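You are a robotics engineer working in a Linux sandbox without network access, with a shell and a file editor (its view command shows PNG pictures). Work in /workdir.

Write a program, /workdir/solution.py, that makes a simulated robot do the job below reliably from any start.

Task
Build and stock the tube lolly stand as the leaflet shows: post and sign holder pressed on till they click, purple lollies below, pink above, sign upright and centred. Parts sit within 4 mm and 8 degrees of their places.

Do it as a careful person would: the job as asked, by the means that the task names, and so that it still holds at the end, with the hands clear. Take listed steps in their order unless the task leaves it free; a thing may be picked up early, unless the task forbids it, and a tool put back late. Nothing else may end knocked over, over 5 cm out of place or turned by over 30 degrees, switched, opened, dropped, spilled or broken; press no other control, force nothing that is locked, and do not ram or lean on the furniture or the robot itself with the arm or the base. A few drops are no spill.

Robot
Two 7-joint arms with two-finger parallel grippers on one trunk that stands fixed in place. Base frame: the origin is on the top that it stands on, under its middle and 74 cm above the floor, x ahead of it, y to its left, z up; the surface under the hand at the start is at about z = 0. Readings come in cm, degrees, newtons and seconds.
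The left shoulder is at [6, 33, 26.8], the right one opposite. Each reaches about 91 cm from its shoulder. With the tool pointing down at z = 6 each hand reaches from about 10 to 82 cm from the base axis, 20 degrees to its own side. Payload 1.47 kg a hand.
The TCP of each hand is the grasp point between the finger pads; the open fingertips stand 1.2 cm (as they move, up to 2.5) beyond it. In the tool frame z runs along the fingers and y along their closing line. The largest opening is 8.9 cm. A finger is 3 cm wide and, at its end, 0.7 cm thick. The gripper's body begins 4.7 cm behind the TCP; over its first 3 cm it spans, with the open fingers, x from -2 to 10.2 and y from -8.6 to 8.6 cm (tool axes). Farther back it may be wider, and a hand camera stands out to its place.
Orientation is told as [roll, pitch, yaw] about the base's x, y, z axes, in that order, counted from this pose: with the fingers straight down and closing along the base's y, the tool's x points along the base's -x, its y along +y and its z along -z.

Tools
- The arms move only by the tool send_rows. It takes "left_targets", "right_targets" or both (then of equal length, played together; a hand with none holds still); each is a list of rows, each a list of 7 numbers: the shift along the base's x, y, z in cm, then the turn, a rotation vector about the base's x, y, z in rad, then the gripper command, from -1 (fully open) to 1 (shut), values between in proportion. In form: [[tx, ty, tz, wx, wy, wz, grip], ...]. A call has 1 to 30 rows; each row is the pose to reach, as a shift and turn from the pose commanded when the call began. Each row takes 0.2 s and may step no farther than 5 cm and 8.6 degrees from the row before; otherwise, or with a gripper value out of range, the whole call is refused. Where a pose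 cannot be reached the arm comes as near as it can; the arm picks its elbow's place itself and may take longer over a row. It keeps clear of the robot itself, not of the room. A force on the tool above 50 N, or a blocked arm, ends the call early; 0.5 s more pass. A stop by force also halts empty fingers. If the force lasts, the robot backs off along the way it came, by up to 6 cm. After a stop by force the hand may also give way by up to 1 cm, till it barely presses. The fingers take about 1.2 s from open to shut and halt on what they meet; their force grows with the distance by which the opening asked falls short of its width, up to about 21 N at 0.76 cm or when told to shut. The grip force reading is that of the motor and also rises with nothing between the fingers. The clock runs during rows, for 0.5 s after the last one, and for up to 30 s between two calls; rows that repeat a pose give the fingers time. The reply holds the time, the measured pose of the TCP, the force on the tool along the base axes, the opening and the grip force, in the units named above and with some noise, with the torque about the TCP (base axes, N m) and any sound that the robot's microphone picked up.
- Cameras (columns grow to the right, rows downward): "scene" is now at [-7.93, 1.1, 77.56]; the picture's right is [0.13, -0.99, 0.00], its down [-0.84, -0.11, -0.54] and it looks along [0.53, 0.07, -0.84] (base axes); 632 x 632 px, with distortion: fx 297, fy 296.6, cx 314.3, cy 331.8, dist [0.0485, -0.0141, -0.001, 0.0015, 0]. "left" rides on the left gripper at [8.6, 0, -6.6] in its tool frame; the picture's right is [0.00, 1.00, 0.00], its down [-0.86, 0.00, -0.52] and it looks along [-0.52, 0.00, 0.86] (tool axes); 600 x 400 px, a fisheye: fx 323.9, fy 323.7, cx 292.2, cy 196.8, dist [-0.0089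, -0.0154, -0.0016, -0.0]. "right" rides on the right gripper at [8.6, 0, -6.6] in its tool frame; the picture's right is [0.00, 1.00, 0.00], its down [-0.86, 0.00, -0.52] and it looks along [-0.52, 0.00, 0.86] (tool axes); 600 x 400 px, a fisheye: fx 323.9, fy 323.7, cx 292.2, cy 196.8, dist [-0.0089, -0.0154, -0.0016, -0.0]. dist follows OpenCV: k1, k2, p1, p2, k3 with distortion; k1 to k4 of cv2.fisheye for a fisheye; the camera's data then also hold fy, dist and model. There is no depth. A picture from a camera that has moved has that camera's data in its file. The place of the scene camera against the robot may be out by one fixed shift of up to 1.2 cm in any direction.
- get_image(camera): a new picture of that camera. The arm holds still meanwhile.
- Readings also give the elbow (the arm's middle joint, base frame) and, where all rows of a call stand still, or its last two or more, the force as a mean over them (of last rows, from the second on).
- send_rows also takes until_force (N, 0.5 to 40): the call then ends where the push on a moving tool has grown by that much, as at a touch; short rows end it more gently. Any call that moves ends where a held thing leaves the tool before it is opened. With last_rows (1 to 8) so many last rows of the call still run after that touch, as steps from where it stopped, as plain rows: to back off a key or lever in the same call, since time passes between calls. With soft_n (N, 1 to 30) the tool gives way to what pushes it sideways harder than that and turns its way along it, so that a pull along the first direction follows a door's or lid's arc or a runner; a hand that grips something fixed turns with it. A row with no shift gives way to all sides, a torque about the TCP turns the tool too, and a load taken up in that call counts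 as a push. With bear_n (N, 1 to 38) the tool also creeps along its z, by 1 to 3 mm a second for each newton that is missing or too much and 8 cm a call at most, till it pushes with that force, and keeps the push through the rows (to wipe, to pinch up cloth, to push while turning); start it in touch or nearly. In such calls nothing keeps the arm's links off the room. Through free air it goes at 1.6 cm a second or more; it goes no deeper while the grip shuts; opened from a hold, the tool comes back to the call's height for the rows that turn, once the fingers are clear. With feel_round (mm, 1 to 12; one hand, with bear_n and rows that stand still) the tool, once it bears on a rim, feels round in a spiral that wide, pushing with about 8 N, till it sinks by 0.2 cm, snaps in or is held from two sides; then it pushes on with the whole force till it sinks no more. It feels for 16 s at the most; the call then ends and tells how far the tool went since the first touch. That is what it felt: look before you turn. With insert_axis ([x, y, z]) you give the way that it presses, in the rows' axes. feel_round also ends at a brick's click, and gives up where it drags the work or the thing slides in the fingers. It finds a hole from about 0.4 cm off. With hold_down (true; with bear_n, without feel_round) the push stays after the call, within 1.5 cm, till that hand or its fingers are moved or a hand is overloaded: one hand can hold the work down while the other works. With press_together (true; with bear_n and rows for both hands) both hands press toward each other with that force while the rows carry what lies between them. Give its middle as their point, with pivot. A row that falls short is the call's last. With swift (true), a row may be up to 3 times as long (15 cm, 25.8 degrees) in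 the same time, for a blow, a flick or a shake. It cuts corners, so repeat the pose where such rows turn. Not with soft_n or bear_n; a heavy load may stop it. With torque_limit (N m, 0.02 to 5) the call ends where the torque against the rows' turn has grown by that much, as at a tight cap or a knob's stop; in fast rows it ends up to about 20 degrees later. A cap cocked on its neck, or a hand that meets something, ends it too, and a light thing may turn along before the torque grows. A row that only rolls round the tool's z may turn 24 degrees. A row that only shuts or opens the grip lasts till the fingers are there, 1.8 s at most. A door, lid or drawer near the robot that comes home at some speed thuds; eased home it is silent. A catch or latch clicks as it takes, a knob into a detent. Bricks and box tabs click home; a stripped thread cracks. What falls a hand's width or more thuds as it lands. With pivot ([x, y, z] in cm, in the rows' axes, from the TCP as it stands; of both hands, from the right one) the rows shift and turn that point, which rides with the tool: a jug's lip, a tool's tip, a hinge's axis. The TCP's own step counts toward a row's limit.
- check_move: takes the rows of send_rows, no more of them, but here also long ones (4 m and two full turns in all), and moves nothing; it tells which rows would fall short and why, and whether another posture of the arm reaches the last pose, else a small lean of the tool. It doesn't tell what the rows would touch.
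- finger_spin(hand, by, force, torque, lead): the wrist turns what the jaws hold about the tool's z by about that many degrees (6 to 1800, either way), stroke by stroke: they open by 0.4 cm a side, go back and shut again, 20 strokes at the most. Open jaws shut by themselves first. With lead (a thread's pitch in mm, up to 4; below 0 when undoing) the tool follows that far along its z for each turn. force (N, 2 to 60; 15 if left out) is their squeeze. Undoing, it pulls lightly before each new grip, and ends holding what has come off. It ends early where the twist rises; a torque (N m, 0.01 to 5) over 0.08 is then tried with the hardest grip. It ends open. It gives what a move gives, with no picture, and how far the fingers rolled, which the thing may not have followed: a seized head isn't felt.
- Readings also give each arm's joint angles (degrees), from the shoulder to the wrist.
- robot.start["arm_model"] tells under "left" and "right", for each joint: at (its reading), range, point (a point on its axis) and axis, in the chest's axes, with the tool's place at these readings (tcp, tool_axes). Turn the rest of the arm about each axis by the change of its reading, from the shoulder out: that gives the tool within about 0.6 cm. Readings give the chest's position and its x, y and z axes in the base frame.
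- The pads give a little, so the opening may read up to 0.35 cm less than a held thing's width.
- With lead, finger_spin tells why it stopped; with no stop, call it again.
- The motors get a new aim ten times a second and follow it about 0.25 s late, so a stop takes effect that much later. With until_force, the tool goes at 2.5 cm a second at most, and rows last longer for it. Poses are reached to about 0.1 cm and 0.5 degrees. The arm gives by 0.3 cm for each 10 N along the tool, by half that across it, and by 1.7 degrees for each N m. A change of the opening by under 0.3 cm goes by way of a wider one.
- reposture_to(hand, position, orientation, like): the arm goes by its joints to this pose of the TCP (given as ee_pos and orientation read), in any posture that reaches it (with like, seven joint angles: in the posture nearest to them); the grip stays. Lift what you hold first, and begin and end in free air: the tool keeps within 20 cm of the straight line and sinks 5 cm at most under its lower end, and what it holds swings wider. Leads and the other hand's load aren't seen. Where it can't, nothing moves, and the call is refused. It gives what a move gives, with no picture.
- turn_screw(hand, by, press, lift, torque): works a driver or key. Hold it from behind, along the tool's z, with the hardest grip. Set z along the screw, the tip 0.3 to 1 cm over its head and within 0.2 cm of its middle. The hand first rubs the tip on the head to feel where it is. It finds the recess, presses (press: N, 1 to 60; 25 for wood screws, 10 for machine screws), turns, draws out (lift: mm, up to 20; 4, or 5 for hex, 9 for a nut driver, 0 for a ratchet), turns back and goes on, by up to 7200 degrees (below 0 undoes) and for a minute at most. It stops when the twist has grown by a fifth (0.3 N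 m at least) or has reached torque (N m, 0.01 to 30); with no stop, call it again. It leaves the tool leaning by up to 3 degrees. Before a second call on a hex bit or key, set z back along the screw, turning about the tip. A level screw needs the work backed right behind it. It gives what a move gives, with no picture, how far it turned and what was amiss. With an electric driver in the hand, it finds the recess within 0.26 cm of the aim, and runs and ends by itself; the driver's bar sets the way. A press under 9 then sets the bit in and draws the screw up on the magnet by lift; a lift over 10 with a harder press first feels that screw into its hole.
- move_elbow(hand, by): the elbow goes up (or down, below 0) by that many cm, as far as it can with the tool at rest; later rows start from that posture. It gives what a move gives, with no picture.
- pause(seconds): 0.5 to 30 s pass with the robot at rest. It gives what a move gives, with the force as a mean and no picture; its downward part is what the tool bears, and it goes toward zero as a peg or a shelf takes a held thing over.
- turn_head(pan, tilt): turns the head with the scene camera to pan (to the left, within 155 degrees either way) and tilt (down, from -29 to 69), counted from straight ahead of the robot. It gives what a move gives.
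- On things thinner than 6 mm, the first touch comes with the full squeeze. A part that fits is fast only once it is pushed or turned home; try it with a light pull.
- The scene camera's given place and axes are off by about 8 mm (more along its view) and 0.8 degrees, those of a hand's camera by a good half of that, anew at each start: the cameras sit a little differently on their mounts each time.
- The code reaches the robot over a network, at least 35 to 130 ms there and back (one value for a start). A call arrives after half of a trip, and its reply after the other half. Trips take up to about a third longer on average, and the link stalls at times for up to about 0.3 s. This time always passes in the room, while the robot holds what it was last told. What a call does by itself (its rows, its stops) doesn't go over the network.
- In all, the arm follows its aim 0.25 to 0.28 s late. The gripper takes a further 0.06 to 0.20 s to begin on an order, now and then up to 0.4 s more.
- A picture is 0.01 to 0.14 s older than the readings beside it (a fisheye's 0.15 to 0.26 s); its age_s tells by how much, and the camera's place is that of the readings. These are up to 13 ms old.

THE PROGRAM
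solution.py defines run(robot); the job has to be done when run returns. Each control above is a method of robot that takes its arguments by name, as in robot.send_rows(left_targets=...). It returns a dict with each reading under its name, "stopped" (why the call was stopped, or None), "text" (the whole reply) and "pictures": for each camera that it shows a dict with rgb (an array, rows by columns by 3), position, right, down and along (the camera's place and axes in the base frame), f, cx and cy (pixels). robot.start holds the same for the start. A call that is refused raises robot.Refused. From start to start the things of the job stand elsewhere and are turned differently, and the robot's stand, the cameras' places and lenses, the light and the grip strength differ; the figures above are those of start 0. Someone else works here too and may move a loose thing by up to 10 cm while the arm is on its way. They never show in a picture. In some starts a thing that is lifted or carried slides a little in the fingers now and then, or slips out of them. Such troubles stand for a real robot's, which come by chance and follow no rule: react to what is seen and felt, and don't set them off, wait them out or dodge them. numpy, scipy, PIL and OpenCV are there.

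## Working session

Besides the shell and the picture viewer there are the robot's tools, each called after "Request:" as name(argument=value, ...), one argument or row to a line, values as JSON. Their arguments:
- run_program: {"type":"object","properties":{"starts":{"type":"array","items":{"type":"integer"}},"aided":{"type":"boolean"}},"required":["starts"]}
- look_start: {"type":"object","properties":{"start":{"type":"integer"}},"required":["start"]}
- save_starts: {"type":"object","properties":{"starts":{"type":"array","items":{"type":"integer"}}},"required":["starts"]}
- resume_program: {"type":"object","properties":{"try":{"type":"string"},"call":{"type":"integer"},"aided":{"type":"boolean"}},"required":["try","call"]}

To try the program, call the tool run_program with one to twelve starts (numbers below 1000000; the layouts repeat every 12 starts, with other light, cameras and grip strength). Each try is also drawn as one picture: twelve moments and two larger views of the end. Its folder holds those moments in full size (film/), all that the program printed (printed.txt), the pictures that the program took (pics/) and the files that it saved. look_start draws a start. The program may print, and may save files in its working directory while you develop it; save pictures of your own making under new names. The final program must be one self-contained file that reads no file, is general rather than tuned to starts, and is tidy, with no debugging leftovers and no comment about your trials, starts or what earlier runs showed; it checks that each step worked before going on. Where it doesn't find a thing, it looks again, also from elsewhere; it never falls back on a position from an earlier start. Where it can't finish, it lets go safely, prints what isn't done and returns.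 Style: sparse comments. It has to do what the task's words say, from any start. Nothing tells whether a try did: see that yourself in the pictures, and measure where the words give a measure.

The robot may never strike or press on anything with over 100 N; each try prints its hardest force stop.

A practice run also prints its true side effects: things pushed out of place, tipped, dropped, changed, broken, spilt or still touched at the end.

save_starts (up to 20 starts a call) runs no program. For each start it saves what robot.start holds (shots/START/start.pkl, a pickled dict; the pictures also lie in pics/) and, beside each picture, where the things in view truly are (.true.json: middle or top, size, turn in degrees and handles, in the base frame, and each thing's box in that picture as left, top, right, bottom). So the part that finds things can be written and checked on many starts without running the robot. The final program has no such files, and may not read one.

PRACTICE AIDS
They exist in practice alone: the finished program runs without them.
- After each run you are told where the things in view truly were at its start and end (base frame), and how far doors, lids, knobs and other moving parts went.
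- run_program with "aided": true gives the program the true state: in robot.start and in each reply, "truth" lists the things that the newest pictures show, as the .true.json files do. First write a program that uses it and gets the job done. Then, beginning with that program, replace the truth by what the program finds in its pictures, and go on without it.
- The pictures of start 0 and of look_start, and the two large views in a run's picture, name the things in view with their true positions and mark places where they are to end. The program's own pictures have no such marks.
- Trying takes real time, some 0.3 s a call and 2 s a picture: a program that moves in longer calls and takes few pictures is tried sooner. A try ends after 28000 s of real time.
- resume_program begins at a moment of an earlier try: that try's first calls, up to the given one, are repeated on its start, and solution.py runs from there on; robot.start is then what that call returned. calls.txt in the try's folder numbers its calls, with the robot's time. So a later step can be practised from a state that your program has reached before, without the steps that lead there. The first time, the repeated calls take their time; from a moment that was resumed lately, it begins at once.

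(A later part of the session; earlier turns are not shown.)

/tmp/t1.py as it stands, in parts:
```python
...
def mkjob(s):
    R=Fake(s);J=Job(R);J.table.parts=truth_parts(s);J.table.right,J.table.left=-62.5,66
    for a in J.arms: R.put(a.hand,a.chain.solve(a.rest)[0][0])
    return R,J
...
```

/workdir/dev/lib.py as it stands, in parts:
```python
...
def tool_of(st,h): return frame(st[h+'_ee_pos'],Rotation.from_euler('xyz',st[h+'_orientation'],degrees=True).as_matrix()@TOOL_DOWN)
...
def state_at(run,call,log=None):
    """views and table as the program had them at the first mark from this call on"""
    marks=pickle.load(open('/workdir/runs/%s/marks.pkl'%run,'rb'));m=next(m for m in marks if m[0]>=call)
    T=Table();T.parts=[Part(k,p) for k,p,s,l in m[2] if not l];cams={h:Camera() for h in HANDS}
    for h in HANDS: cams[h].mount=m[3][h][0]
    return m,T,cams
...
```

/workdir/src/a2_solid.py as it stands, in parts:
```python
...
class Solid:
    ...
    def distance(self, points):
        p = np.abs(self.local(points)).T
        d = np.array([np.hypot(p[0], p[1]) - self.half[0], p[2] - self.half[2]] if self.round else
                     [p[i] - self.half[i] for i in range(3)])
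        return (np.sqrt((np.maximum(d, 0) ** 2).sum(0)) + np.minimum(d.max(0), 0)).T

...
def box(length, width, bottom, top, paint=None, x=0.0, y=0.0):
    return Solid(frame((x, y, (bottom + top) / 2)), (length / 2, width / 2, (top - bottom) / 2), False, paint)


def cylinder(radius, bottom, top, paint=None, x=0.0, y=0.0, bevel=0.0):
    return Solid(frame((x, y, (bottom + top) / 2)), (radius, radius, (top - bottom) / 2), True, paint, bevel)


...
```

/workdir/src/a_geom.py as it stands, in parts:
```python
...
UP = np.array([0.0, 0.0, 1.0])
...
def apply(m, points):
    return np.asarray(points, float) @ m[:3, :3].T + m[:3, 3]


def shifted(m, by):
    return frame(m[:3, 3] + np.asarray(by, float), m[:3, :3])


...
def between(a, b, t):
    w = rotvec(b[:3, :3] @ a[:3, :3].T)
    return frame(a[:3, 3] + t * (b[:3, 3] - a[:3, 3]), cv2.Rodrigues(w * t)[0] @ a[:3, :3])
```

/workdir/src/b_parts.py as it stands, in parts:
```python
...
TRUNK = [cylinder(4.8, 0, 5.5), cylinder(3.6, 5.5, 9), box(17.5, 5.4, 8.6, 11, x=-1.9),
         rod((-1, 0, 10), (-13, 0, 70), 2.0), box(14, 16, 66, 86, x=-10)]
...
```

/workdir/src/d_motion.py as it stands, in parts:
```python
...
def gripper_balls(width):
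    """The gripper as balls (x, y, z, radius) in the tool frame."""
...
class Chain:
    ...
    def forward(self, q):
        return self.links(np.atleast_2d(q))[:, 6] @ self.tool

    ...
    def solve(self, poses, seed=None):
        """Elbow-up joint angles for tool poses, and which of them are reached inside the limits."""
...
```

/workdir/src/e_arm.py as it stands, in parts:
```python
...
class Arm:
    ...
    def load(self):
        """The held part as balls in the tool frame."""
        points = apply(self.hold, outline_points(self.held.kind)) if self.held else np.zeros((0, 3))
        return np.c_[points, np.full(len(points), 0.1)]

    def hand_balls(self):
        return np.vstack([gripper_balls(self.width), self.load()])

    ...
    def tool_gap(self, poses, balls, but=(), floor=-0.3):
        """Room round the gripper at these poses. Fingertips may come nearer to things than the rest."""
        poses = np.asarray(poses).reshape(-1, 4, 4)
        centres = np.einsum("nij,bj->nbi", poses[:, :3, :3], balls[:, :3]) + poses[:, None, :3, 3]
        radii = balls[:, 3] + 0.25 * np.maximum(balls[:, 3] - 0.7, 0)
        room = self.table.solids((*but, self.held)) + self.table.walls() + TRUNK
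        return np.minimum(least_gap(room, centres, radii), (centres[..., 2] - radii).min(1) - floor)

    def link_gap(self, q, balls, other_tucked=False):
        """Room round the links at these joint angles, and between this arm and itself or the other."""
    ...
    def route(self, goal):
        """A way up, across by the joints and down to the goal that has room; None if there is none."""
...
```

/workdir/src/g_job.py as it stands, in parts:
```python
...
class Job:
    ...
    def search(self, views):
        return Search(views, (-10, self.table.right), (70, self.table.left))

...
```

```bash
cd /workdir && cat > /tmp/a1.py <<'EOF'
exec(open('/workdir/dev/lib.py').read())
import re
out=pickle.load(open('/workdir/runs/018_start7/chk.pkl','rb'))
for h,c,w,tilt,spin,A,B,r in out:
    m=re.search(r'row (\d): ([^;]*); short by ([\d.]+) cm and ([\d.]+)',r)
    if not m: print(h,c,w,tilt,spin,r[:80]);continue
    if m[1]!='3': print(h,c,w,tilt,spin,'z',A[2,3],'row',m[1],m[2][:40],m[3]);continue
    P=between(B,A,float(m[3])/15);b=gripper_balls(w);pts=apply(P,b[:,:3])
    S=[cylinder(5,0,31,None,*c)] if c[1] else TRUNK
    D=np.array([s.distance(pts)-b[:,3] for s in S]);k,i=np.unravel_index(D.argmin(),D.shape)
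    print(h[0],c,w,tilt,spin,'z',A[2,3],m[2][-12:],m[3],m[4],'gap %.2f'%D.min(),k,b[i],'at z %.0f'%pts[i,2])
EOF
python3 /tmp/a1.py | sort -k1,3 -s | awk '{print}' | cut -c1-130
```

```text
l (0, 0) 3.7 60 0 z 7.0 robot's body 2.6 0.0 gap 0.01 2 [-0.95  2.5  -0.18  0.68] at z 8
l (0, 0) 3.7 0 -90 z 3.0 robot's body 6.4 0.0 gap -2.12 2 [ 0.  -2.4 -8.8  3.2] at z 12
l (0, 0) 3.7 0 0 z 3.0 robot's body 3.3 0.0 gap -2.34 2 [ 0.   0.  -8.8  3.2] at z 12
l (0, 0) 3.7 60 -90 z 3.0 robot's body 4.6 0.0 gap 0.55 0 [ 0.   -2.2   2.07  0.36] at z 4
l (0, 0) 3.7 60 0 z 3.0 robot's body 3.9 0.0 gap 0.77 0 [-1.2  -2.2   2.07  0.36] at z 3
l (0, 0) 3.7 15 30 z 12.0 robot's body 1.3 0.0 gap -1.13 2 [0.6  2.2  2.07 0.36] at z 10
l (0, 0) 3.7 0 180 z 12.0 robot's body 6.6 0.0 gap -0.38 3 [ 9.   0.8 -7.8  2.1] at z 20
l (0, 0) 3.7 0 -90 z 7.0 robot's body 4.4 0.0 gap -1.89 2 [-0.52 -3.72 -2.8   0.95] at z 10
l (0, 0) 3.7 0 0 z 7.0 robot's body 2.6 0.0 gap -1.22 2 [-0.7   2.95 -2.08  0.95] at z 9
l (0, 0) 3.7 15 90 z 7.0 robot's body 3.0 0.0 gap -1.28 2 [ 0.52  3.72 -2.8   0.95] at z 11
l (0, 0) 3.7 60 -30 z 3.0 robot's body 4.7 0.0 gap 0.82 0 [-1.2  -2.2   2.07  0.36] at z 4
l (0, 0) 3.7 30 0 z 3.0 robot's body 2.9 0.0 gap 0.11 2 [-3.8  0.  -9.   2.3] at z 13
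l (0, 0) 3.7 45 180 z 7.0 robot's body 1.9 0.0 gap -0.62 2 [ 0.7  -2.95 -2.08  0.95] at z 9
l (0, 0) 3.7 45 0 z 3.0 robot's body 3.5 0.0 gap 0.48 0 [-1.2  -2.2   2.07  0.36] at z 2
l (0, 0) 3.7 60 0 z 12.0 robot's body 10.8 0.0 gap 5.91 2 [-1.2   2.2   2.07  0.36] at z 12
l (0, 0) 3.7 30 0 z 7.0 robot's body 2.2 0.0 gap -0.94 2 [-0.7   2.95 -2.08  0.95] at z 9
l (0, 0) 3.7 30 0 z 7.0 robot's body 2.2 0.0 gap -0.75 2 [-0.7   2.95 -2.08  0.95] at z 9
l (0, 0) 3.7 30 -90 z 12.0 robot's body 1.1 0.0 gap -0.55 2 [-1.2   2.2   2.07  0.36] at z 9
l (0, 0) 3.7 15 -30 z 7.0 robot's body 3.1 0.0 gap -0.30 0 [-1.2  -2.2   2.07  0.36] at z 6
l (0, 0) 3.7 60 0 z 3.0 robot's body 4.1 0.0 gap 0.96 0 [-1.2  -2.2   2.07  0.36] at z 3
l (0, 0) 3.7 60 90 z 12.0 robot's body 0.7 0.0 gap -0.82 2 [ 1.2  -2.2   2.07  0.36] at z 9
l (0, 0) 3.7 15 -30 z 7.0 robot's body 3.1 0.0 gap -0.30 0 [-1.2  -2.2   2.07  0.36] at z 6
l (0, 0) 3.7 45 180 z 3.0 robot's body 3.7 0.0 gap 0.66 0 [1.2  2.2  2.07 0.36] at z 2
l (0, 0) 3.7 45 -90 z 3.0 robot's body 4.8 0.0 gap 0.26 2 [-0.35 -4.5  -3.51  0.95] at z 9
l (0, 0) 3.7 0 -90 z 7.0 robot's body 4.5 0.0 gap -1.39 2 [-0.35 -4.5  -3.51  0.95] at z 11
l (0, 0) 3.7 0 30 z 7.0 robot's body 3.9 0.0 gap -1.50 2 [-0.52  3.72 -2.8   0.95] at z 10
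l (0, 0) 3.7 30 -90 z 3.0 robot's body 4.9 0.0 gap -0.41 2 [-0.   -6.04 -4.94  0.95] at z 10
l (0, 0) 3.7 30 0 z 7.0 robot's body 2.3 0.0 gap -0.63 2 [-0.7   2.95 -2.08  0.95] at z 9
l (0, 0) 8.9 45 90 z 3.0 robot's body 3.9 0.0 gap -1.61 2 [ 0.7   5.55 -3.3   0.95] at z 9
l (0, 0) 8.9 45 -30 z 7.0 robot's body 0.9 0.0 gap 0.06 1 [-1.2  -4.8   0.85  0.36] at z 9
l (0, 0) 8.9 30 90 z 7.0 robot's body 4.4 0.0 gap -0.98 2 [ 0.95  5.1  -0.45  0.68] at z 10
l (0, 0) 8.9 30 180 z 3.0 robot's body 2.4 0.0 gap -0.35 3 [ 9.   0.8 -7.8  2.1] at z 14
l (0, 0) 8.9 15 30 z 3.0 robot's body 4.1 0.0 gap -1.22 2 [-1.   4.  -6.   1.5] at z 10
l (0, 0) 8.9 60 180 z 3.0 robot's body 0.6 0.0 gap 0.64 0 [ 1.2  -4.8   0.85  0.36] at z 4
l (0, 0) 8.9 45 -30 z 3.0 robot's body 3.9 0.0 gap 0.87 0 [-1.2  -4.8   0.85  0.36] at z 5
l (0, 0) 8.9 0 0 z 7.0 robot's body 2.3 0.0 gap -0.50 2 [-0.95  5.1  -2.4   0.68] at z 9
l (0, 0) 2.0 45 180 z 12.0 robot's body 0.3 0.0 gap -1.39 2 [-1.2  -1.35  2.15  0.36] at z 10
l (0, 0) 2.0 60 30 z 3.0 robot's body 13.6 0.0 gap 9.73 0 [-1.2   1.35  2.15  0.36] at z 3
l (0, 0) 2.0 0 -30 z 7.0 robot's body 3.5 0.0 gap 0.15 2 [-0.95  1.65 -1.1   0.68] at z 8
l (0, 0) 2.0 0 180 z 3.0 robot's body 9.0 0.0 gap -2.29 2 [ 9.  -0.8 -7.8  2.1] at z 11
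l (0, 0) 2.0 30 90 z 7.0 robot's body 2.4 0.0 gap -1.09 2 [ 0.52  2.9  -2.65  0.95] at z 11
l (0, 0) 2.0 60 30 z 3.0 robot's body 4.7 0.0 gap 0.85 0 [-1.2   1.35  2.15  0.36] at z 3
l (0, 0) 2.0 15 180 z 12.0 robot's body 3.5 0.0 gap -0.64 3 [ 9.   0.8 -7.8  2.1] at z 22
l (0, 0) 2.0 45 -30 z 3.0 robot's body 4.7 0.0 gap 0.84 0 [-1.2  -1.35  2.15  0.36] at z 3
l (0, 0) 2.0 45 -90 z 12.0 robot's body 14.9 0.0 gap 9.67 2 [-1.2  -1.35  2.15  0.36] at z 11
l (0, 0) 2.0 0 30 z 7.0 robot's body 3.6 0.0 gap -1.86 2 [-0.52  2.9  -2.65  0.95] at z 10
l (6, -33) 3.7 30 30 z 3.0 robot's body 6.5 0.0 gap 2.36 0 [-1.2   2.2   2.07  0.36] at z 2
l (6, -33) 3.7 60 90 z 12.0 robot's body 5.8 0.0 gap 1.55 0 [0.   2.2  2.07 0.36] at z 13
l (6, -33) 3.7 15 0 z 7.0 he other arm 8.0 0.0 gap 3.36 0 [-3.8  0.  -9.   2.3] at z 17
l (6, -33) 3.7 45 -90 z 7.0 robot's body 7.0 0.0 gap 2.62 0 [ 0.   -2.2   2.07  0.36] at z 7
l (6, -33) 3.7 15 30 z 3.0 he other arm 7.1 0.0 gap 3.13 0 [-3.8  0.  -9.   2.3] at z 13
l (6, -33) 3.7 30 0 z 7.0 robot's body 5.8 0.0 gap 2.67 0 [-1.2  -2.2   2.07  0.36] at z 6
l (6, -33) 3.7 30 0 z 12.0 he other arm 8.8 0.0 gap 5.59 0 [-1.2   2.2   2.07  0.36] at z 11
l (6, -33) 3.7 60 0 z 7.0 robot's body 6.2 0.0 gap 2.75 0 [-1.2  -2.2   2.07  0.36] at z 7
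l (6, -33) 3.7 30 0 z 12.0 he other arm 7.8 0.0 gap 4.61 0 [-1.2   2.2   2.07  0.36] at z 11
l (6, -33) 3.7 60 -30 z 3.0 robot's body 6.2 0.0 gap 2.10 0 [-1.2  -2.2   2.07  0.36] at z 4
l (6, -33) 8.9 30 0 z 3.0 robot's body 3.9 0.0 gap 1.81 0 [-3.8  0.  -9.   2.3] at z 13
l (6, -33) 8.9 30 0 z 3.0 robot's body 4.1 0.0 gap 2.01 0 [-3.8  0.  -9.   2.3] at z 13
l (6, -33) 8.9 60 30 z 7.0 robot's body 5.6 0.0 gap 2.62 0 [-1.2   4.8   0.85  0.36] at z 10
l (6, -33) 8.9 60 0 z 12.0 robot's body 13.2 0.0 gap 11.21 0 [-1.2  -4.8   0.85  0.36] at z 13
l (6, -33) 8.9 45 0 z 3.0 robot's body 4.2 0.0 gap 2.92 0 [-1.2  -4.8   0.85  0.36] at z 3
l (6, -33) 2.0 60 30 z 7.0 robot's body 6.7 0.0 gap 2.64 0 [-1.2   1.35  2.15  0.36] at z 7
l (6, -33) 2.0 60 90 z 12.0 robot's body 5.5 0.0 gap 1.60 0 [0.   1.35 2.15 0.36] at z 12
l (6, -33) 2.0 30 90 z 7.0 he other arm 6.3 0.0 gap 2.07 0 [-0.    5.29 -4.6   0.95] at z 14
l (6, -33) 2.0 60 90 z 7.0 robot's body 12.6 0.0 gap 8.70 0 [0.   1.35 2.15 0.36] at z 7
left (0, 0) 3.7 60 0 every row is in reach
left (0, 0) 3.7 30 180 z 12.0 row 1 the arm would meet the robot's body 1.7
left (0, 0) 3.7 30 0 z 3.0 row 2 joint 2, 4 at its end (1 is at the shoul 9.9
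left (0, 0) 3.7 60 90 z 3.0 row 1 the arm would meet the robot's body 5.6
left (0, 0) 3.7 15 -30 z 7.0 row 2 the arm would meet the robot's body 9.0
left (0, 0) 3.7 45 -30 z 12.0 row 2 the arm would meet the robot's body 7.1
left (0, 0) 3.7 45 0 every row is in reach
left (0, 0) 3.7 60 180 z 12.0 row 2 the arm would meet the robot's body 11.8
left (0, 0) 8.9 60 0 z 12.0 row 1 the arm would meet the robot's body 0.8
left (0, 0) 8.9 45 -90 z 3.0 row 1 the arm would meet the robot's body 3.0
left (0, 0) 8.9 30 0 every row is in reach
left (0, 0) 8.9 30 0 z 7.0 row 2 joint 2, 4 at its end (1 is at the shoul 4.0
left (0, 0) 8.9 60 90 every row is in reach
left (0, 0) 8.9 30 180 z 12.0 row 1 the arm would meet the robot's body 1.7
left (0, 0) 2.0 15 180 z 3.0 row 2 joint 2, 4 at its end (1 is at the shoul 8.8
left (0, 0) 2.0 15 0 z 7.0 row 2 joint 2, 4 at its end (1 is at the shoul 0.7
left (0, 0) 2.0 45 -90 z 12.0 row 1 the arm would meet the robot's body 0.5
left (0, 0) 2.0 30 -30 z 12.0 row 2 joint 2, 4 at its end (1 is at the shoul 3.1
left (6, -33) 3.7 60 -30 z 3.0 row 1 joint 1, 7 at its end (1 is at the shoul 3.6
left (6, -33) 3.7 45 -90 z 7.0 row 1 joint 7 at its end (1 is at the shoulder 4.1
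left (6, -33) 3.7 0 180 z 12.0 row 1 the arm would meet the robot's body 19.1
left (6, -33) 3.7 60 0 z 12.0 row 1 the arm would meet the robot's body 0.4
left (6, -33) 3.7 60 180 z 12.0 row 1 the arm would meet the robot's body 13.2
left (6, -33) 3.7 45 180 z 7.0 row 1 the arm would meet the robot's body 18.7
left (6, -33) 3.7 0 0 z 3.0 row 1 the arm would meet the other arm 0.8
left (6, -33) 3.7 15 180 z 3.0 row 1 the arm would meet the robot's body 18.1
left (6, -33) 3.7 30 -30 z 7.0 row 1 the arm would meet the robot's body 2.0
left (6, -33) 3.7 15 180 z 3.0 row 1 the arm would meet the robot's body 18.8
left (6, -33) 3.7 30 180 z 12.0 row 1 the arm would meet the robot's body 17.1
left (6, -33) 3.7 30 180 z 3.0 row 1 the arm would meet the robot's body 0.9
left (6, -33) 3.7 0 180 z 12.0 row 1 the arm would meet the robot's body 16.6
left (6, -33) 3.7 45 180 z 12.0 row 1 the arm would meet the robot's body 15.1
left (6, -33) 3.7 0 -90 z 3.0 row 1 the arm would meet the robot's body 11.0
left (6, -33) 3.7 60 -30 z 7.0 row 1 the arm would meet the robot's body 8.4
left (6, -33) 3.7 0 90 z 7.0 row 1 the arm would meet the other arm 1.4
left (6, -33) 3.7 0 -30 z 12.0 row 1 the arm would meet the robot's body 5.8
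left (6, -33) 3.7 0 30 z 3.0 row 1 the arm would meet the other arm 0.9
left (6, -33) 3.7 0 90 z 3.0 row 1 the arm would meet the other arm 3.0
left (6, -33) 3.7 45 90 z 3.0 row 1 the arm would meet the robot's body 2.3
left (6, -33) 3.7 15 -90 z 7.0 row 1 the arm would meet the robot's body 7.1
left (6, -33) 3.7 45 180 z 3.0 row 1 the arm would meet the robot's body 11.2
left (6, -33) 3.7 0 0 z 3.0 row 1 the arm would meet the other arm 0.3
left (6, -33) 3.7 45 180 z 7.0 row 1 the arm would meet the robot's body 19.8
left (6, -33) 3.7 0 90 z 7.0 row 1 the arm would meet the other arm 1.1
left (6, -33) 8.9 0 0 z 7.0 row 1 the arm would meet the other arm 1.5
left (6, -33) 8.9 0 180 z 7.0 row 1 the arm would meet the other arm 4.1
left (6, -33) 8.9 60 -30 z 3.0 row 2 the arm would meet the robot's body 11.8
left (6, -33) 8.9 15 -90 z 12.0 row 1 the arm would meet the robot's body 16.0
left (6, -33) 8.9 15 0 z 7.0 row 1 the arm would meet the robot's body 4.3
left (6, -33) 8.9 0 180 z 7.0 row 1 the arm would meet the other arm 4.4
left (6, -33) 8.9 15 90 z 7.0 row 1 the arm would meet the other arm 0.4
left (6, -33) 8.9 60 -30 z 3.0 row 1 the arm would meet the robot's body 9.4
left (6, -33) 8.9 45 0 z 3.0 row 1 the arm would meet the robot's body 4.9
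left (6, -33) 2.0 45 0 z 7.0 row 1 the arm would meet the robot's body 2.5
left (6, -33) 2.0 0 180 z 7.0 row 1 the arm would meet the robot's body 16.4
left (6, -33) 2.0 0 180 z 12.0 row 1 the arm would meet the robot's body 14.5
left (6, -33) 2.0 45 -90 z 3.0 row 1 joint 7 at its end (1 is at the shoulder 16.3
left (6, -33) 2.0 30 180 z 7.0 row 1 the arm would meet the robot's body 18.4
left (6, -33) 2.0 30 -30 z 3.0 row 2 the arm would meet the robot's body 4.2
left (6, -33) 2.0 30 -90 z 3.0 row 1 joint 7 at its end (1 is at the shoulder 3.7
left (6, -33) 2.0 45 90 z 7.0 row 2 the arm would meet the robot's body 7.3
left (6, -33) 2.0 30 -90 z 3.0 row 2 the arm would meet the robot's body 3.8
left (6, -33) 2.0 30 0 z 3.0 row 1 the arm would meet the robot's body 6.2
r (6, 33) 3.7 45 -30 z 3.0 robot's body 6.2 0.0 gap 1.98 0 [-1.2  -2.2   2.07  0.36] at z 3
r (6, 33) 3.7 0 0 z 3.0 he other arm 12.2 0.0 gap 5.10 0 [-3.8  0.  -9.   2.3] at z 12
r (6, 33) 3.7 30 0 z 3.0 robot's body 12.2 0.0 gap 8.94 0 [-1.2  -2.2   2.07  0.36] at z 2
r (6, 33) 3.7 60 90 z 12.0 robot's body 5.5 0.0 gap 1.25 0 [0.   2.2  2.07 0.36] at z 13
r (6, 33) 3.7 15 0 z 3.0 he other arm 7.0 0.0 gap 2.36 0 [-3.8  0.  -9.   2.3] at z 13
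r (6, 33) 3.7 30 30 z 12.0 he other arm 6.3 0.0 gap 2.17 0 [-1.2   2.2   2.07  0.36] at z 11
r (6, 33) 3.7 15 0 z 7.0 he other arm 8.9 0.0 gap 4.26 0 [-3.8  0.  -9.   2.3] at z 17
r (6, 33) 3.7 30 0 z 12.0 he other arm 8.2 0.0 gap 5.00 0 [-1.2   2.2   2.07  0.36] at z 11
r (6, 33) 3.7 45 30 z 12.0 robot's body 5.9 0.0 gap 1.69 0 [-1.2   2.2   2.07  0.36] at z 12
r (6, 33) 3.7 45 -30 z 12.0 he other arm 5.6 0.0 gap 1.39 0 [-1.2  -2.2   2.07  0.36] at z 12
r (6, 33) 3.7 60 -90 z 7.0 robot's body 7.5 0.0 gap 3.25 0 [ 0.   -2.2   2.07  0.36] at z 8
r (6, 33) 3.7 60 90 z 12.0 robot's body 5.5 0.0 gap 1.25 0 [0.   2.2  2.07 0.36] at z 13
r (6, 33) 3.7 15 0 z 12.0 he other arm 11.7 0.0 gap 7.06 0 [-3.8  0.  -9.   2.3] at z 22
r (6, 33) 8.9 45 0 z 7.0 robot's body 4.4 0.0 gap 3.09 0 [-1.2  -4.8   0.85  0.36] at z 7
r (6, 33) 8.9 45 0 z 12.0 robot's body 10.3 0.0 gap 8.36 0 [-1.2  -4.8   0.85  0.36] at z 12
r (6, 33) 8.9 60 0 z 12.0 robot's body 3.2 0.0 gap 2.22 0 [-1.2  -4.8   0.85  0.36] at z 13
r (6, 33) 8.9 0 0 z 3.0 he other arm 12.1 0.0 gap 5.00 0 [-3.8  0.  -9.   2.3] at z 12
r (6, 33) 8.9 15 0 z 12.0 he other arm 11.5 0.0 gap 6.86 0 [-3.8  0.  -9.   2.3] at z 22
r (6, 33) 8.9 30 -90 z 7.0 robot's body 8.1 0.0 gap 2.16 0 [ 0.   -4.8   0.85  0.36] at z 9
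r (6, 33) 8.9 30 30 z 12.0 he other arm 8.2 0.0 gap 4.13 0 [-1.2   4.8   0.85  0.36] at z 13
r (6, 33) 2.0 60 0 z 12.0 robot's body 5.3 0.0 gap 1.61 0 [-1.2   1.35  2.15  0.36] at z 12
r (6, 33) 2.0 45 -90 z 7.0 robot's body 6.3 0.0 gap 2.47 0 [ 0.   -1.35  2.15  0.36] at z 6
r (6, 33) 2.0 45 -30 z 3.0 robot's body 5.7 0.0 gap 1.63 0 [-1.2  -1.35  2.15  0.36] at z 3
r (6, 33) 2.0 15 30 z 3.0 he other arm 6.9 0.0 gap 2.93 0 [-3.8  0.  -9.   2.3] at z 13
r (6, 33) 2.0 45 0 z 12.0 he other arm 5.5 0.0 gap 1.90 0 [-1.2  -1.35  2.15  0.36] at z 11
right (6, 33) 3.7 15 30 z 3.0 row 2 the arm would meet the robot's body 5.8
right (6, 33) 3.7 60 0 z 7.0 row 2 the arm would meet the robot's body 3.1
right (6, 33) 3.7 30 90 z 3.0 row 1 joint 7 at its end (1 is at the shoulder 14.5
right (6, 33) 3.7 0 0 z 7.0 row 1 the arm would meet the other arm 0.4
right (6, 33) 3.7 15 90 z 12.0 row 1 the arm would meet the robot's body 7.3
right (6, 33) 3.7 15 180 z 12.0 row 1 the arm would meet the other arm 2.8
right (6, 33) 3.7 45 180 z 7.0 row 1 the arm would meet the robot's body 15.6
right (6, 33) 3.7 30 180 z 3.0 row 1 the arm would meet the robot's body 20.2
right (6, 33) 3.7 45 30 z 3.0 row 2 the arm would meet the robot's body 2.5
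right (6, 33) 3.7 30 180 z 12.0 row 1 the arm would meet the robot's body 18.8
right (6, 33) 3.7 45 90 z 12.0 row 1 joint 7 at its end (1 is at the shoulder 7.9
right (6, 33) 3.7 45 90 z 12.0 row 1 joint 7 at its end (1 is at the shoulder 12.9
right (6, 33) 3.7 0 180 z 3.0 row 1 the arm would meet the robot's body 18.7
right (6, 33) 3.7 15 30 z 12.0 row 1 joint 7 at its end (1 is at the shoulder 2.7
right (6, 33) 3.7 60 180 z 7.0 row 1 the arm would meet the robot's body 14.0
right (6, 33) 3.7 60 0 z 12.0 row 2 the arm would meet the robot's body 7.2
right (6, 33) 3.7 45 180 z 12.0 row 1 the arm would meet the robot's body 14.2
right (6, 33) 3.7 30 0 z 12.0 row 2 the arm would meet the robot's body 3.8
right (6, 33) 3.7 0 90 z 7.0 row 1 the arm would meet the robot's body 16.7
right (6, 33) 3.7 30 -90 z 7.0 row 1 the arm would meet the robot's body 2.5
right (6, 33) 3.7 45 -30 z 12.0 row 2 the arm would meet the robot's body 8.1
right (6, 33) 3.7 45 30 z 7.0 row 1 the arm would meet the robot's body 8.2
right (6, 33) 3.7 0 30 z 3.0 row 1 the arm would meet the robot's body 3.0
right (6, 33) 8.9 15 -90 z 3.0 row 1 the arm would meet the other arm 4.9
right (6, 33) 8.9 45 0 z 7.0 row 2 the arm would meet the robot's body 4.0
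right (6, 33) 8.9 0 90 z 12.0 row 1 the arm would meet the robot's body 9.6
right (6, 33) 8.9 60 90 z 12.0 row 1 joint 7 at its end (1 is at the shoulder 9.4
right (6, 33) 8.9 15 0 z 12.0 row 2 the arm would meet the robot's body 4.0
right (6, 33) 8.9 0 180 z 3.0 row 1 the arm would meet the other arm 4.9
right (6, 33) 8.9 45 0 z 7.0 row 2 the arm would meet the robot's body 4.3
right (6, 33) 2.0 0 0 z 3.0 row 1 the arm would meet the other arm 1.6
right (6, 33) 2.0 15 0 z 3.0 row 2 the arm would meet the robot's body 10.6
right (6, 33) 2.0 60 -90 z 3.0 row 2 the arm would meet the robot's body 11.0
right (6, 33) 2.0 60 180 z 7.0 row 1 the arm would meet the robot's body 15.0
right (6, 33) 2.0 0 90 z 7.0 row 1 the arm would meet the robot's body 17.7
right (6, 33) 2.0 15 -30 z 7.0 row 2 the arm would meet the robot's body 6.7
right (6, 33) 2.0 60 180 z 12.0 row 1 the arm would meet the robot's body 13.0
right (6, 33) 2.0 30 180 z 12.0 row 1 the arm would meet the robot's body 13.6
right (6, 33) 2.0 15 0 z 12.0 row 2 the arm would meet the robot's body 6.6
```

```bash
cd /workdir && cat > /tmp/a2.py <<'EOF'
exec(open('/workdir/dev/lib.py').read())
import re
from scipy.optimize import minimize
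out=pickle.load(open('/workdir/runs/018_start7/chk.pkl','rb'));D=[]
for h,c,w,tilt,spin,A,B,r in out:
    m=re.search(r'row (\d): ([^;]*); short by ([\d.]+) cm and ([\d.]+)',r)
    if not m or m[1]!='3' or not c[1] or 'body' not in m[2]: continue
    P=between(B,A,float(m[3])/15);b=gripper_balls(w);pts=apply(P,b[:,:3])-(*c,0)
    g=cylinder(5,0,31).distance(pts)-b[:,3]
    if g.min()<4: D.append((pts,b[:,3],np.sign(c[1])))
def gaps(x): return np.array([(box(2*x[0],2*x[1],0,31).distance(p)-r).min()-x[2] for p,r,s in D])
f=minimize(lambda x:np.abs(gaps(x)).sum(),[5,5,1],method='Nelder-Mead');print(f.x,gaps(f.x))
for p,r,s in D:
    g=box(2*f.x[0],2*f.x[1],0,31).distance(p)-r;i=g.argmin();print(p[i],r[i],'%.2f'%g[i],end=' | ')
EOF
python3 /tmp/a2.py
```

```text
[3.   3.66 3.07] [ 0.06 -0.96 -0.04  1.5  -1.13  0.35 -0.45  0.11 -0.83  0.2  -0.17 -0.37 -0.66  0.26 -0.    0.17  0.2  -0.09  0.11 -0.18  0.15  0.41 -0.45]
[ 1.69 -7.15  3.05] 0.36 3.12 | [ 2.75 -6.13 12.87] 0.36 2.11 | [ 0.01 -7.05 12.05] 0.36 3.03 | [-1.35 -8.59  7.87] 0.36 4.57 | [ 3.1  -5.96 12.87] 0.36 1.94 | [ 6.05 -5.89  7.25] 0.36 3.42 | [-3.89 -6.5  12.61] 0.36 2.62 | [ 2.48 -7.2   8.66] 0.36 3.18 | [ 3.06 -6.26 11.96] 0.36 2.24 | [ 3.08 -7.29  6.43] 0.36 3.27 | [ 1.01 -6.92  2.69] 0.36 2.90 | [4.26 6.45 2.28] 0.36 2.70 | [ 2.8   6.43 12.87] 0.36 2.41 | [3.39 7.33 7.09] 0.36 3.33 | [4.1  6.91 5.81] 0.36 3.07 | [3.81 7.16 7.01] 0.36 3.23 | [1.57 7.29 3.82] 0.36 3.27 | [5.58 5.77 2.86] 0.36 2.98 | [ 1.75  9.14 12.69] 2.3 3.18 | [5.17 6.08 9.55] 0.36 2.89 | [5.67 6.04 3.25] 0.36 3.22 | [2.79 7.5  7.41] 0.36 3.48 | [ 2.41  6.64 12.09] 0.36 2.62 | 
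```

View /workdir/runs/017_start7/film/11_456s.png

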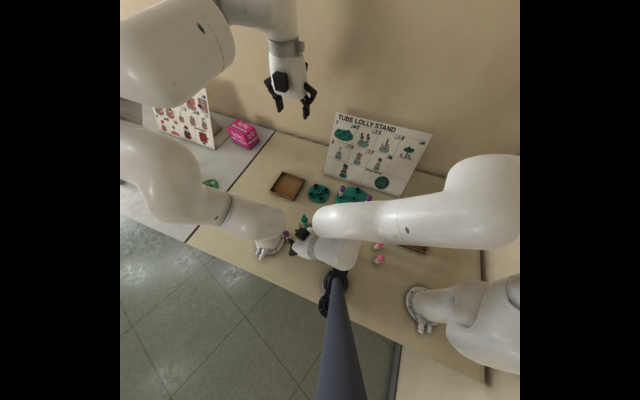

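```bash
cd /workdir && cat > /tmp/a3.py <<'EOF'
exec(open('/tmp/t1.py').read().split("if __name__")[0])
log=pickle.load(open('/workdir/runs/017_start7/log.pkl','rb'))
for i,h in ((148,'left'),(197,'right')):
    T=tool_of(log[i][2],h);b=gripper_balls(3.7);p=apply(T,b[:,:3]);g=np.hypot(*(p[:,:2]-(6,33)).T)-b[:,3];k=np.argsort(g)[:3];print(g[k],p[k,2])
R,J=mkjob(7);m,T,c=state_at('017_start7',181);J.table.parts=T.parts
J.link.state=R.st={**R.st,**log[201][2]};a=J.arms[1];balls=a.hand_balls()
poses=[shifted(a.tool,UP*h) for h in range(0,33,2)];q,f=a.chain.solve(poses,a.joints)
print(f,a.tool_gap(a.chain.forward(q),balls),a.link_gap(q,balls),q[::4])
print(a.route(a.rest))
EOF
python3 /tmp/a3.py; tail -22 runs/017_start7/dev.txt | cut -c1-150 | sort | uniq -c
```

```text
[7.1  7.45 7.48] [8.67 9.06 8.24]
[7.15 7.5  7.53] [8.9  9.29 8.47]
[ True  True  True  True  True  True  True  True  True  True  True  True  True  True  True  True  True] [2.71 3.54 4.16 4.47 4.78 5.1  5.42 5.74 6.07 6.4  6.74 7.08 7.42 7.76 8.   7.21 5.67] [ 0.99  1.37  1.15  1.15 -0.19 -1.34 -2.01 -2.54 -2.24 -1.92 -2.05 -1.55 -0.49  0.45  0.9   1.78  1.08] [[  74.28    8.45    9.37  131.34 -123.09    8.01  -51.33]
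 [  76.73   -3.5     4.75  137.91  -78.2     4.15  -96.81]
 [  86.54  -13.55   -0.29  139.25  -38.09   12.51 -134.39]
 [  94.2   -18.79   -4.65  131.45  -26.74   25.52 -145.8 ]
 [  99.    -20.07   -7.04  119.77  -22.34   38.31 -151.13]]
None
      1  119    check {'stopped': None, 'text': 'every row is in reach', 'every row is in reach': ''}
      1  121    hover err[0.09 0.06 0.   0.   0.  ] sup [0.89] n 91
      1  124    picked True w 2.13
      1  130    base err[-0.02  0.1   0.    0.15  0.  ] sup [0.66 0.58] n826 moved 0.01
      1  130    hold err[ 0.11 -0.01  0.14  0.    1.01] sup [0.9  0.69] n132 tip moved [-0.12 -0.02 -0.1 ] swing -1.0
      1  133    push True off [-0.16 -0.02  0.11] F [3.7 1.1 3.4]
      1  133   [send_rows ['the left tool went since the first touch: [-0.3, -0.05, 0.02]']]
      1  137    placed True seat err[-0.01 -0.04  0.    0.    0.  ] sup [0.84 0.74] n181
      1  137 PICK purple left [ 9.92 25.65  0.  ] lean 0 cost 13.1 pitch 45
      1  143    check {'stopped': None, 'text': "left hand would fall short: row 1 (row 1: the arm would meet the robot's body; short by 1.3 cm and 0.0 degree
      1  148   ! seize the left hand fell short by 1.3 cm and 0 degrees
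      1  150   ! pick the left hand fell short by 1.3 cm and 0 degrees
      1  181       holder  [22.28 11.82  1.  ] lean 81 err[  0.04   0.06  -0.09 -13.68   0.01]
      1  181       missing [] empty 9
      1  181       tray  [ 33.   -24.71   0.  ] lean 0 err[-0.    0.29  0.    0.23  0.  ]
      1  181 PICK purple left [ 9.95 25.67  0.  ] lean 0 cost 13.6 pitch 45
      1  181 STOCK 13 views; edges -52.5 66.0 
      1  182    picked False w 3.72
      1  182 PICK purple right [ 9.95 25.67  0.  ] lean 0 cost 18.3 pitch 45
      1  191    check {'stopped': None, 'text': "right hand would fall short: row 1 (row 1: the arm would meet the robot's body; short by 1.6 cm and 0.0 degre
      1  197   ! seize the right hand fell short by 1.7 cm and 0 degrees
      1  199   ! pick the right hand fell short by 1.7 cm and 0 degrees
```

```bash
cd /workdir && grep "base\|hold \|placed\|STOCK\|missing\|^ *[0-9]*       " runs/017_start1/dev.txt | cut -c1-130 | tail -42; python3 - <<'EOF'
import pickle
for s in (1,9):
    log=pickle.load(open('/workdir/runs/017_start%d/log.pkl'%s,'rb'));T={}
    for n,k,r in log[-45:]:
        if isinstance(r,dict):
            for t in r.get('truth') or []:
                if 'lolly' not in t['name'] and 'st' in t['name'] or 'holder' in t['name'] or 'tier' in t['name']: T[t['name']]=(t['centre'],t['yaw'],t['tilt'])
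    print(T)
EOF
```

```text
 241       missing [] empty 7
 257    base err[ 0.08 -0.01  0.   -0.52  0.  ] sup [0.56 0.54] n489 moved 0.05
 257    hold err[ 0.02  0.1  -0.05 -0.4   0.36] sup [0.65 0.66] n925 tip moved [-0.05 -0.06  0.64] swing 0.2
 260    base err[ 0.09 -0.01  0.   -1.21  0.  ] sup [0.71 0.56] n450 moved 0.02
 260    hold err[ 0.07  0.02 -0.01 -0.59  0.59] sup [0.67 0.66] n922 tip moved [-0.01 -0.02  0.02] swing 0.1
 265    placed True seat err[ 0.03  0.11 -0.   -0.4   0.  ] sup [0.69 0.67] n906
 286    placed False  err[ 0.04  0.04  3.34  0.28 -1.  ] sup [0.35 0.43 0.28] n479
 292    hold err[ 0.03  0.02 -0.04  0.3  -2.52] sup [0.28 0.34] n144 tip moved [-0.08 -0.01  0.03] swing -1.5
 296    placed True  err[-0.02 -0.   -2.28 -0.   -1.  ] sup [0.25 0.33] n152
 336    base err[-0.01  0.05 -0.   -0.58  0.  ] sup [0.52 0.58] n1186 moved 0.07
 336    hold err[ 0.07 -0.03  0.03 -3.67 -1.55] sup [0.33 0.45] n184 tip moved [ 0.05 -0.05  0.03] swing -0.1
 342    placed True seat err[ 0.09 -0.05 -3.54 -3.58 -2.  ] sup [0.24 0.19] n165
 360    base err[-0.01  0.07 -0.   -0.28  0.  ] sup [0.62 0.46] n675 moved 0.03
 360    hold err[-0.17 -0.02 -0.11  0.    2.65] sup [0.99 0.  ] n35 tip moved [-0.42 -0.    0.15] swing -2.6
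 363    base err[-0.01  0.07 -0.   -0.27  0.  ] sup [0.61 0.46] n639 moved 0.01
 363    hold err[ 0.02 -0.01 -0.04  0.   -2.57] sup [0.81 0.41] n30 tip moved [ 0.22  0.05 -0.1 ] swing 0.6
 370    placed True seat err[0.02 0.02 0.   0.   0.  ] sup [0.78 0.91] n137
 387    base err[ 0.03  0.04 -0.   -0.07  0.  ] sup [0.62 0.5 ] n672 moved 0.08
 387    hold err[-0.03  0.02 -0.2   0.   -0.12] sup [0.84 0.  ] n92 tip moved [-0.2   0.    0.12] swing -0.8
 393    placed True seat err[ 0.   -0.01  0.    0.    0.  ] sup [0.83 0.79] n174
 410    base err[ 0.01  0.07 -0.    0.2   0.  ] sup [0.35 0.44] n713 moved 0.03
 410    hold err[ 0.14  0.01 -0.03  0.    0.91] sup [0.87 0.25] n96 tip moved [-0.21  0.15  0.08] swing -1.4
 416    placed True seat err[0.06 0.09 0.   0.   0.  ] sup [0.83 0.82] n178
 436    base err[ 0.1   0.1  -0.    0.44  0.  ] sup [0.36 0.49] n596 moved 0.11
 436    hold err[-0.03 -0.07 -0.23  0.   -0.1 ] sup [0.88 0.  ] n98 tip moved [-0.15  0.09  0.19] swing -0.8
 442    placed True seat err[0.13 0.08 0.   0.   0.  ] sup [0.87 0.79] n174
 463    base err[ 0.1  -0.2  -0.   -0.24  0.  ] sup [0.52 0.29] n454 moved 0.30
 463    hold err[0.05 0.01 0.06 0.58 0.05] sup [0.95 0.91] n285 tip moved [-0.07 -0.03  0.44] swing -0.9
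 467    base err[ 0.04 -0.18 -0.   -0.06  0.  ] sup [0.54 0.29] n447 moved 0.07
 467    hold err[ 0.    0.04  0.06 -0.25  0.27] sup [0.96 0.9 ] n307 tip moved [-0.02 -0.02 -0.03] swing 0.0
 472    placed True seat err[-0.23  0.14 -0.1   0.59 -3.  ] sup [0.16 0.65] n309
 513 STOCK 13 views; edges -51.5 66.0 
 513       sign seated [35.91  6.4  21.2 ] lean 0 err[-0.19  0.2  -0.1   4.48 -3.  ]
 513       tray  [ 33.58 -29.3    0.  ] lean 0 err[-0.02 -0.3   0.   -0.46  0.  ]
 513       purple seated [35.53 13.01  1.8 ] lean 0 err[-0.27 -0.09  0.    0.    0.  ]
 513       purple seated [29.41  6.03  1.8 ] lean 0 err[ 0.21 -0.37  0.    0.    0.  ]
 513       purple seated [36.3  -0.17  1.8 ] lean 0 err[0.5  0.03 0.   0.   0.  ]
 513       purple seated [42.45  6.78  1.8 ] lean 0 err[0.15 0.38 0.   0.   0.  ]
 513       pink seated [32.87  8.92 13.  ] lean 0 err[-0.03 -0.38  0.    0.    0.  ]
 513       pink seated [33.23  3.23 13.  ] lean 0 err[ 0.33 -0.27  0.    0.    0.  ]
 513       pink seated [39.01  3.58 13.  ] lean 0 err[0.41 0.08 0.   0.   0.  ]
 513       missing [] empty 0
{'weighted stand foot': ([35.8, 6.4, 1.9], -90.0, 0), 'upper tier': ([35.8, 6.4, 13.8], 90.0, 0), 'stand sign': ([36.1, 6.2, 25.8], -90.0, 3), 'stand post': ([35.8, 6.4, 9.4], -90.0, 0), 'sign holder': ([35.8, 6.4, 19.0], -90.0, 1), 'sign rest': ([28.8, -8.5, 1.0], -123.0, 0)}
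{'weighted stand foot': ([33.6, 3.1, 1.9], -90.0, 0), 'upper tier': ([33.6, 3.0, 13.8], -91.0, 0), 'stand sign': ([33.5, 3.0, 25.9], -92.0, 1), 'stand post': ([33.6, 3.1, 9.4], -90.0, 0), 'sign holder': ([33.6, 3.1, 19.1], -92.0, 0), 'sign rest': ([16.0, -13.9, 1.0], -76.0, 0)}
```

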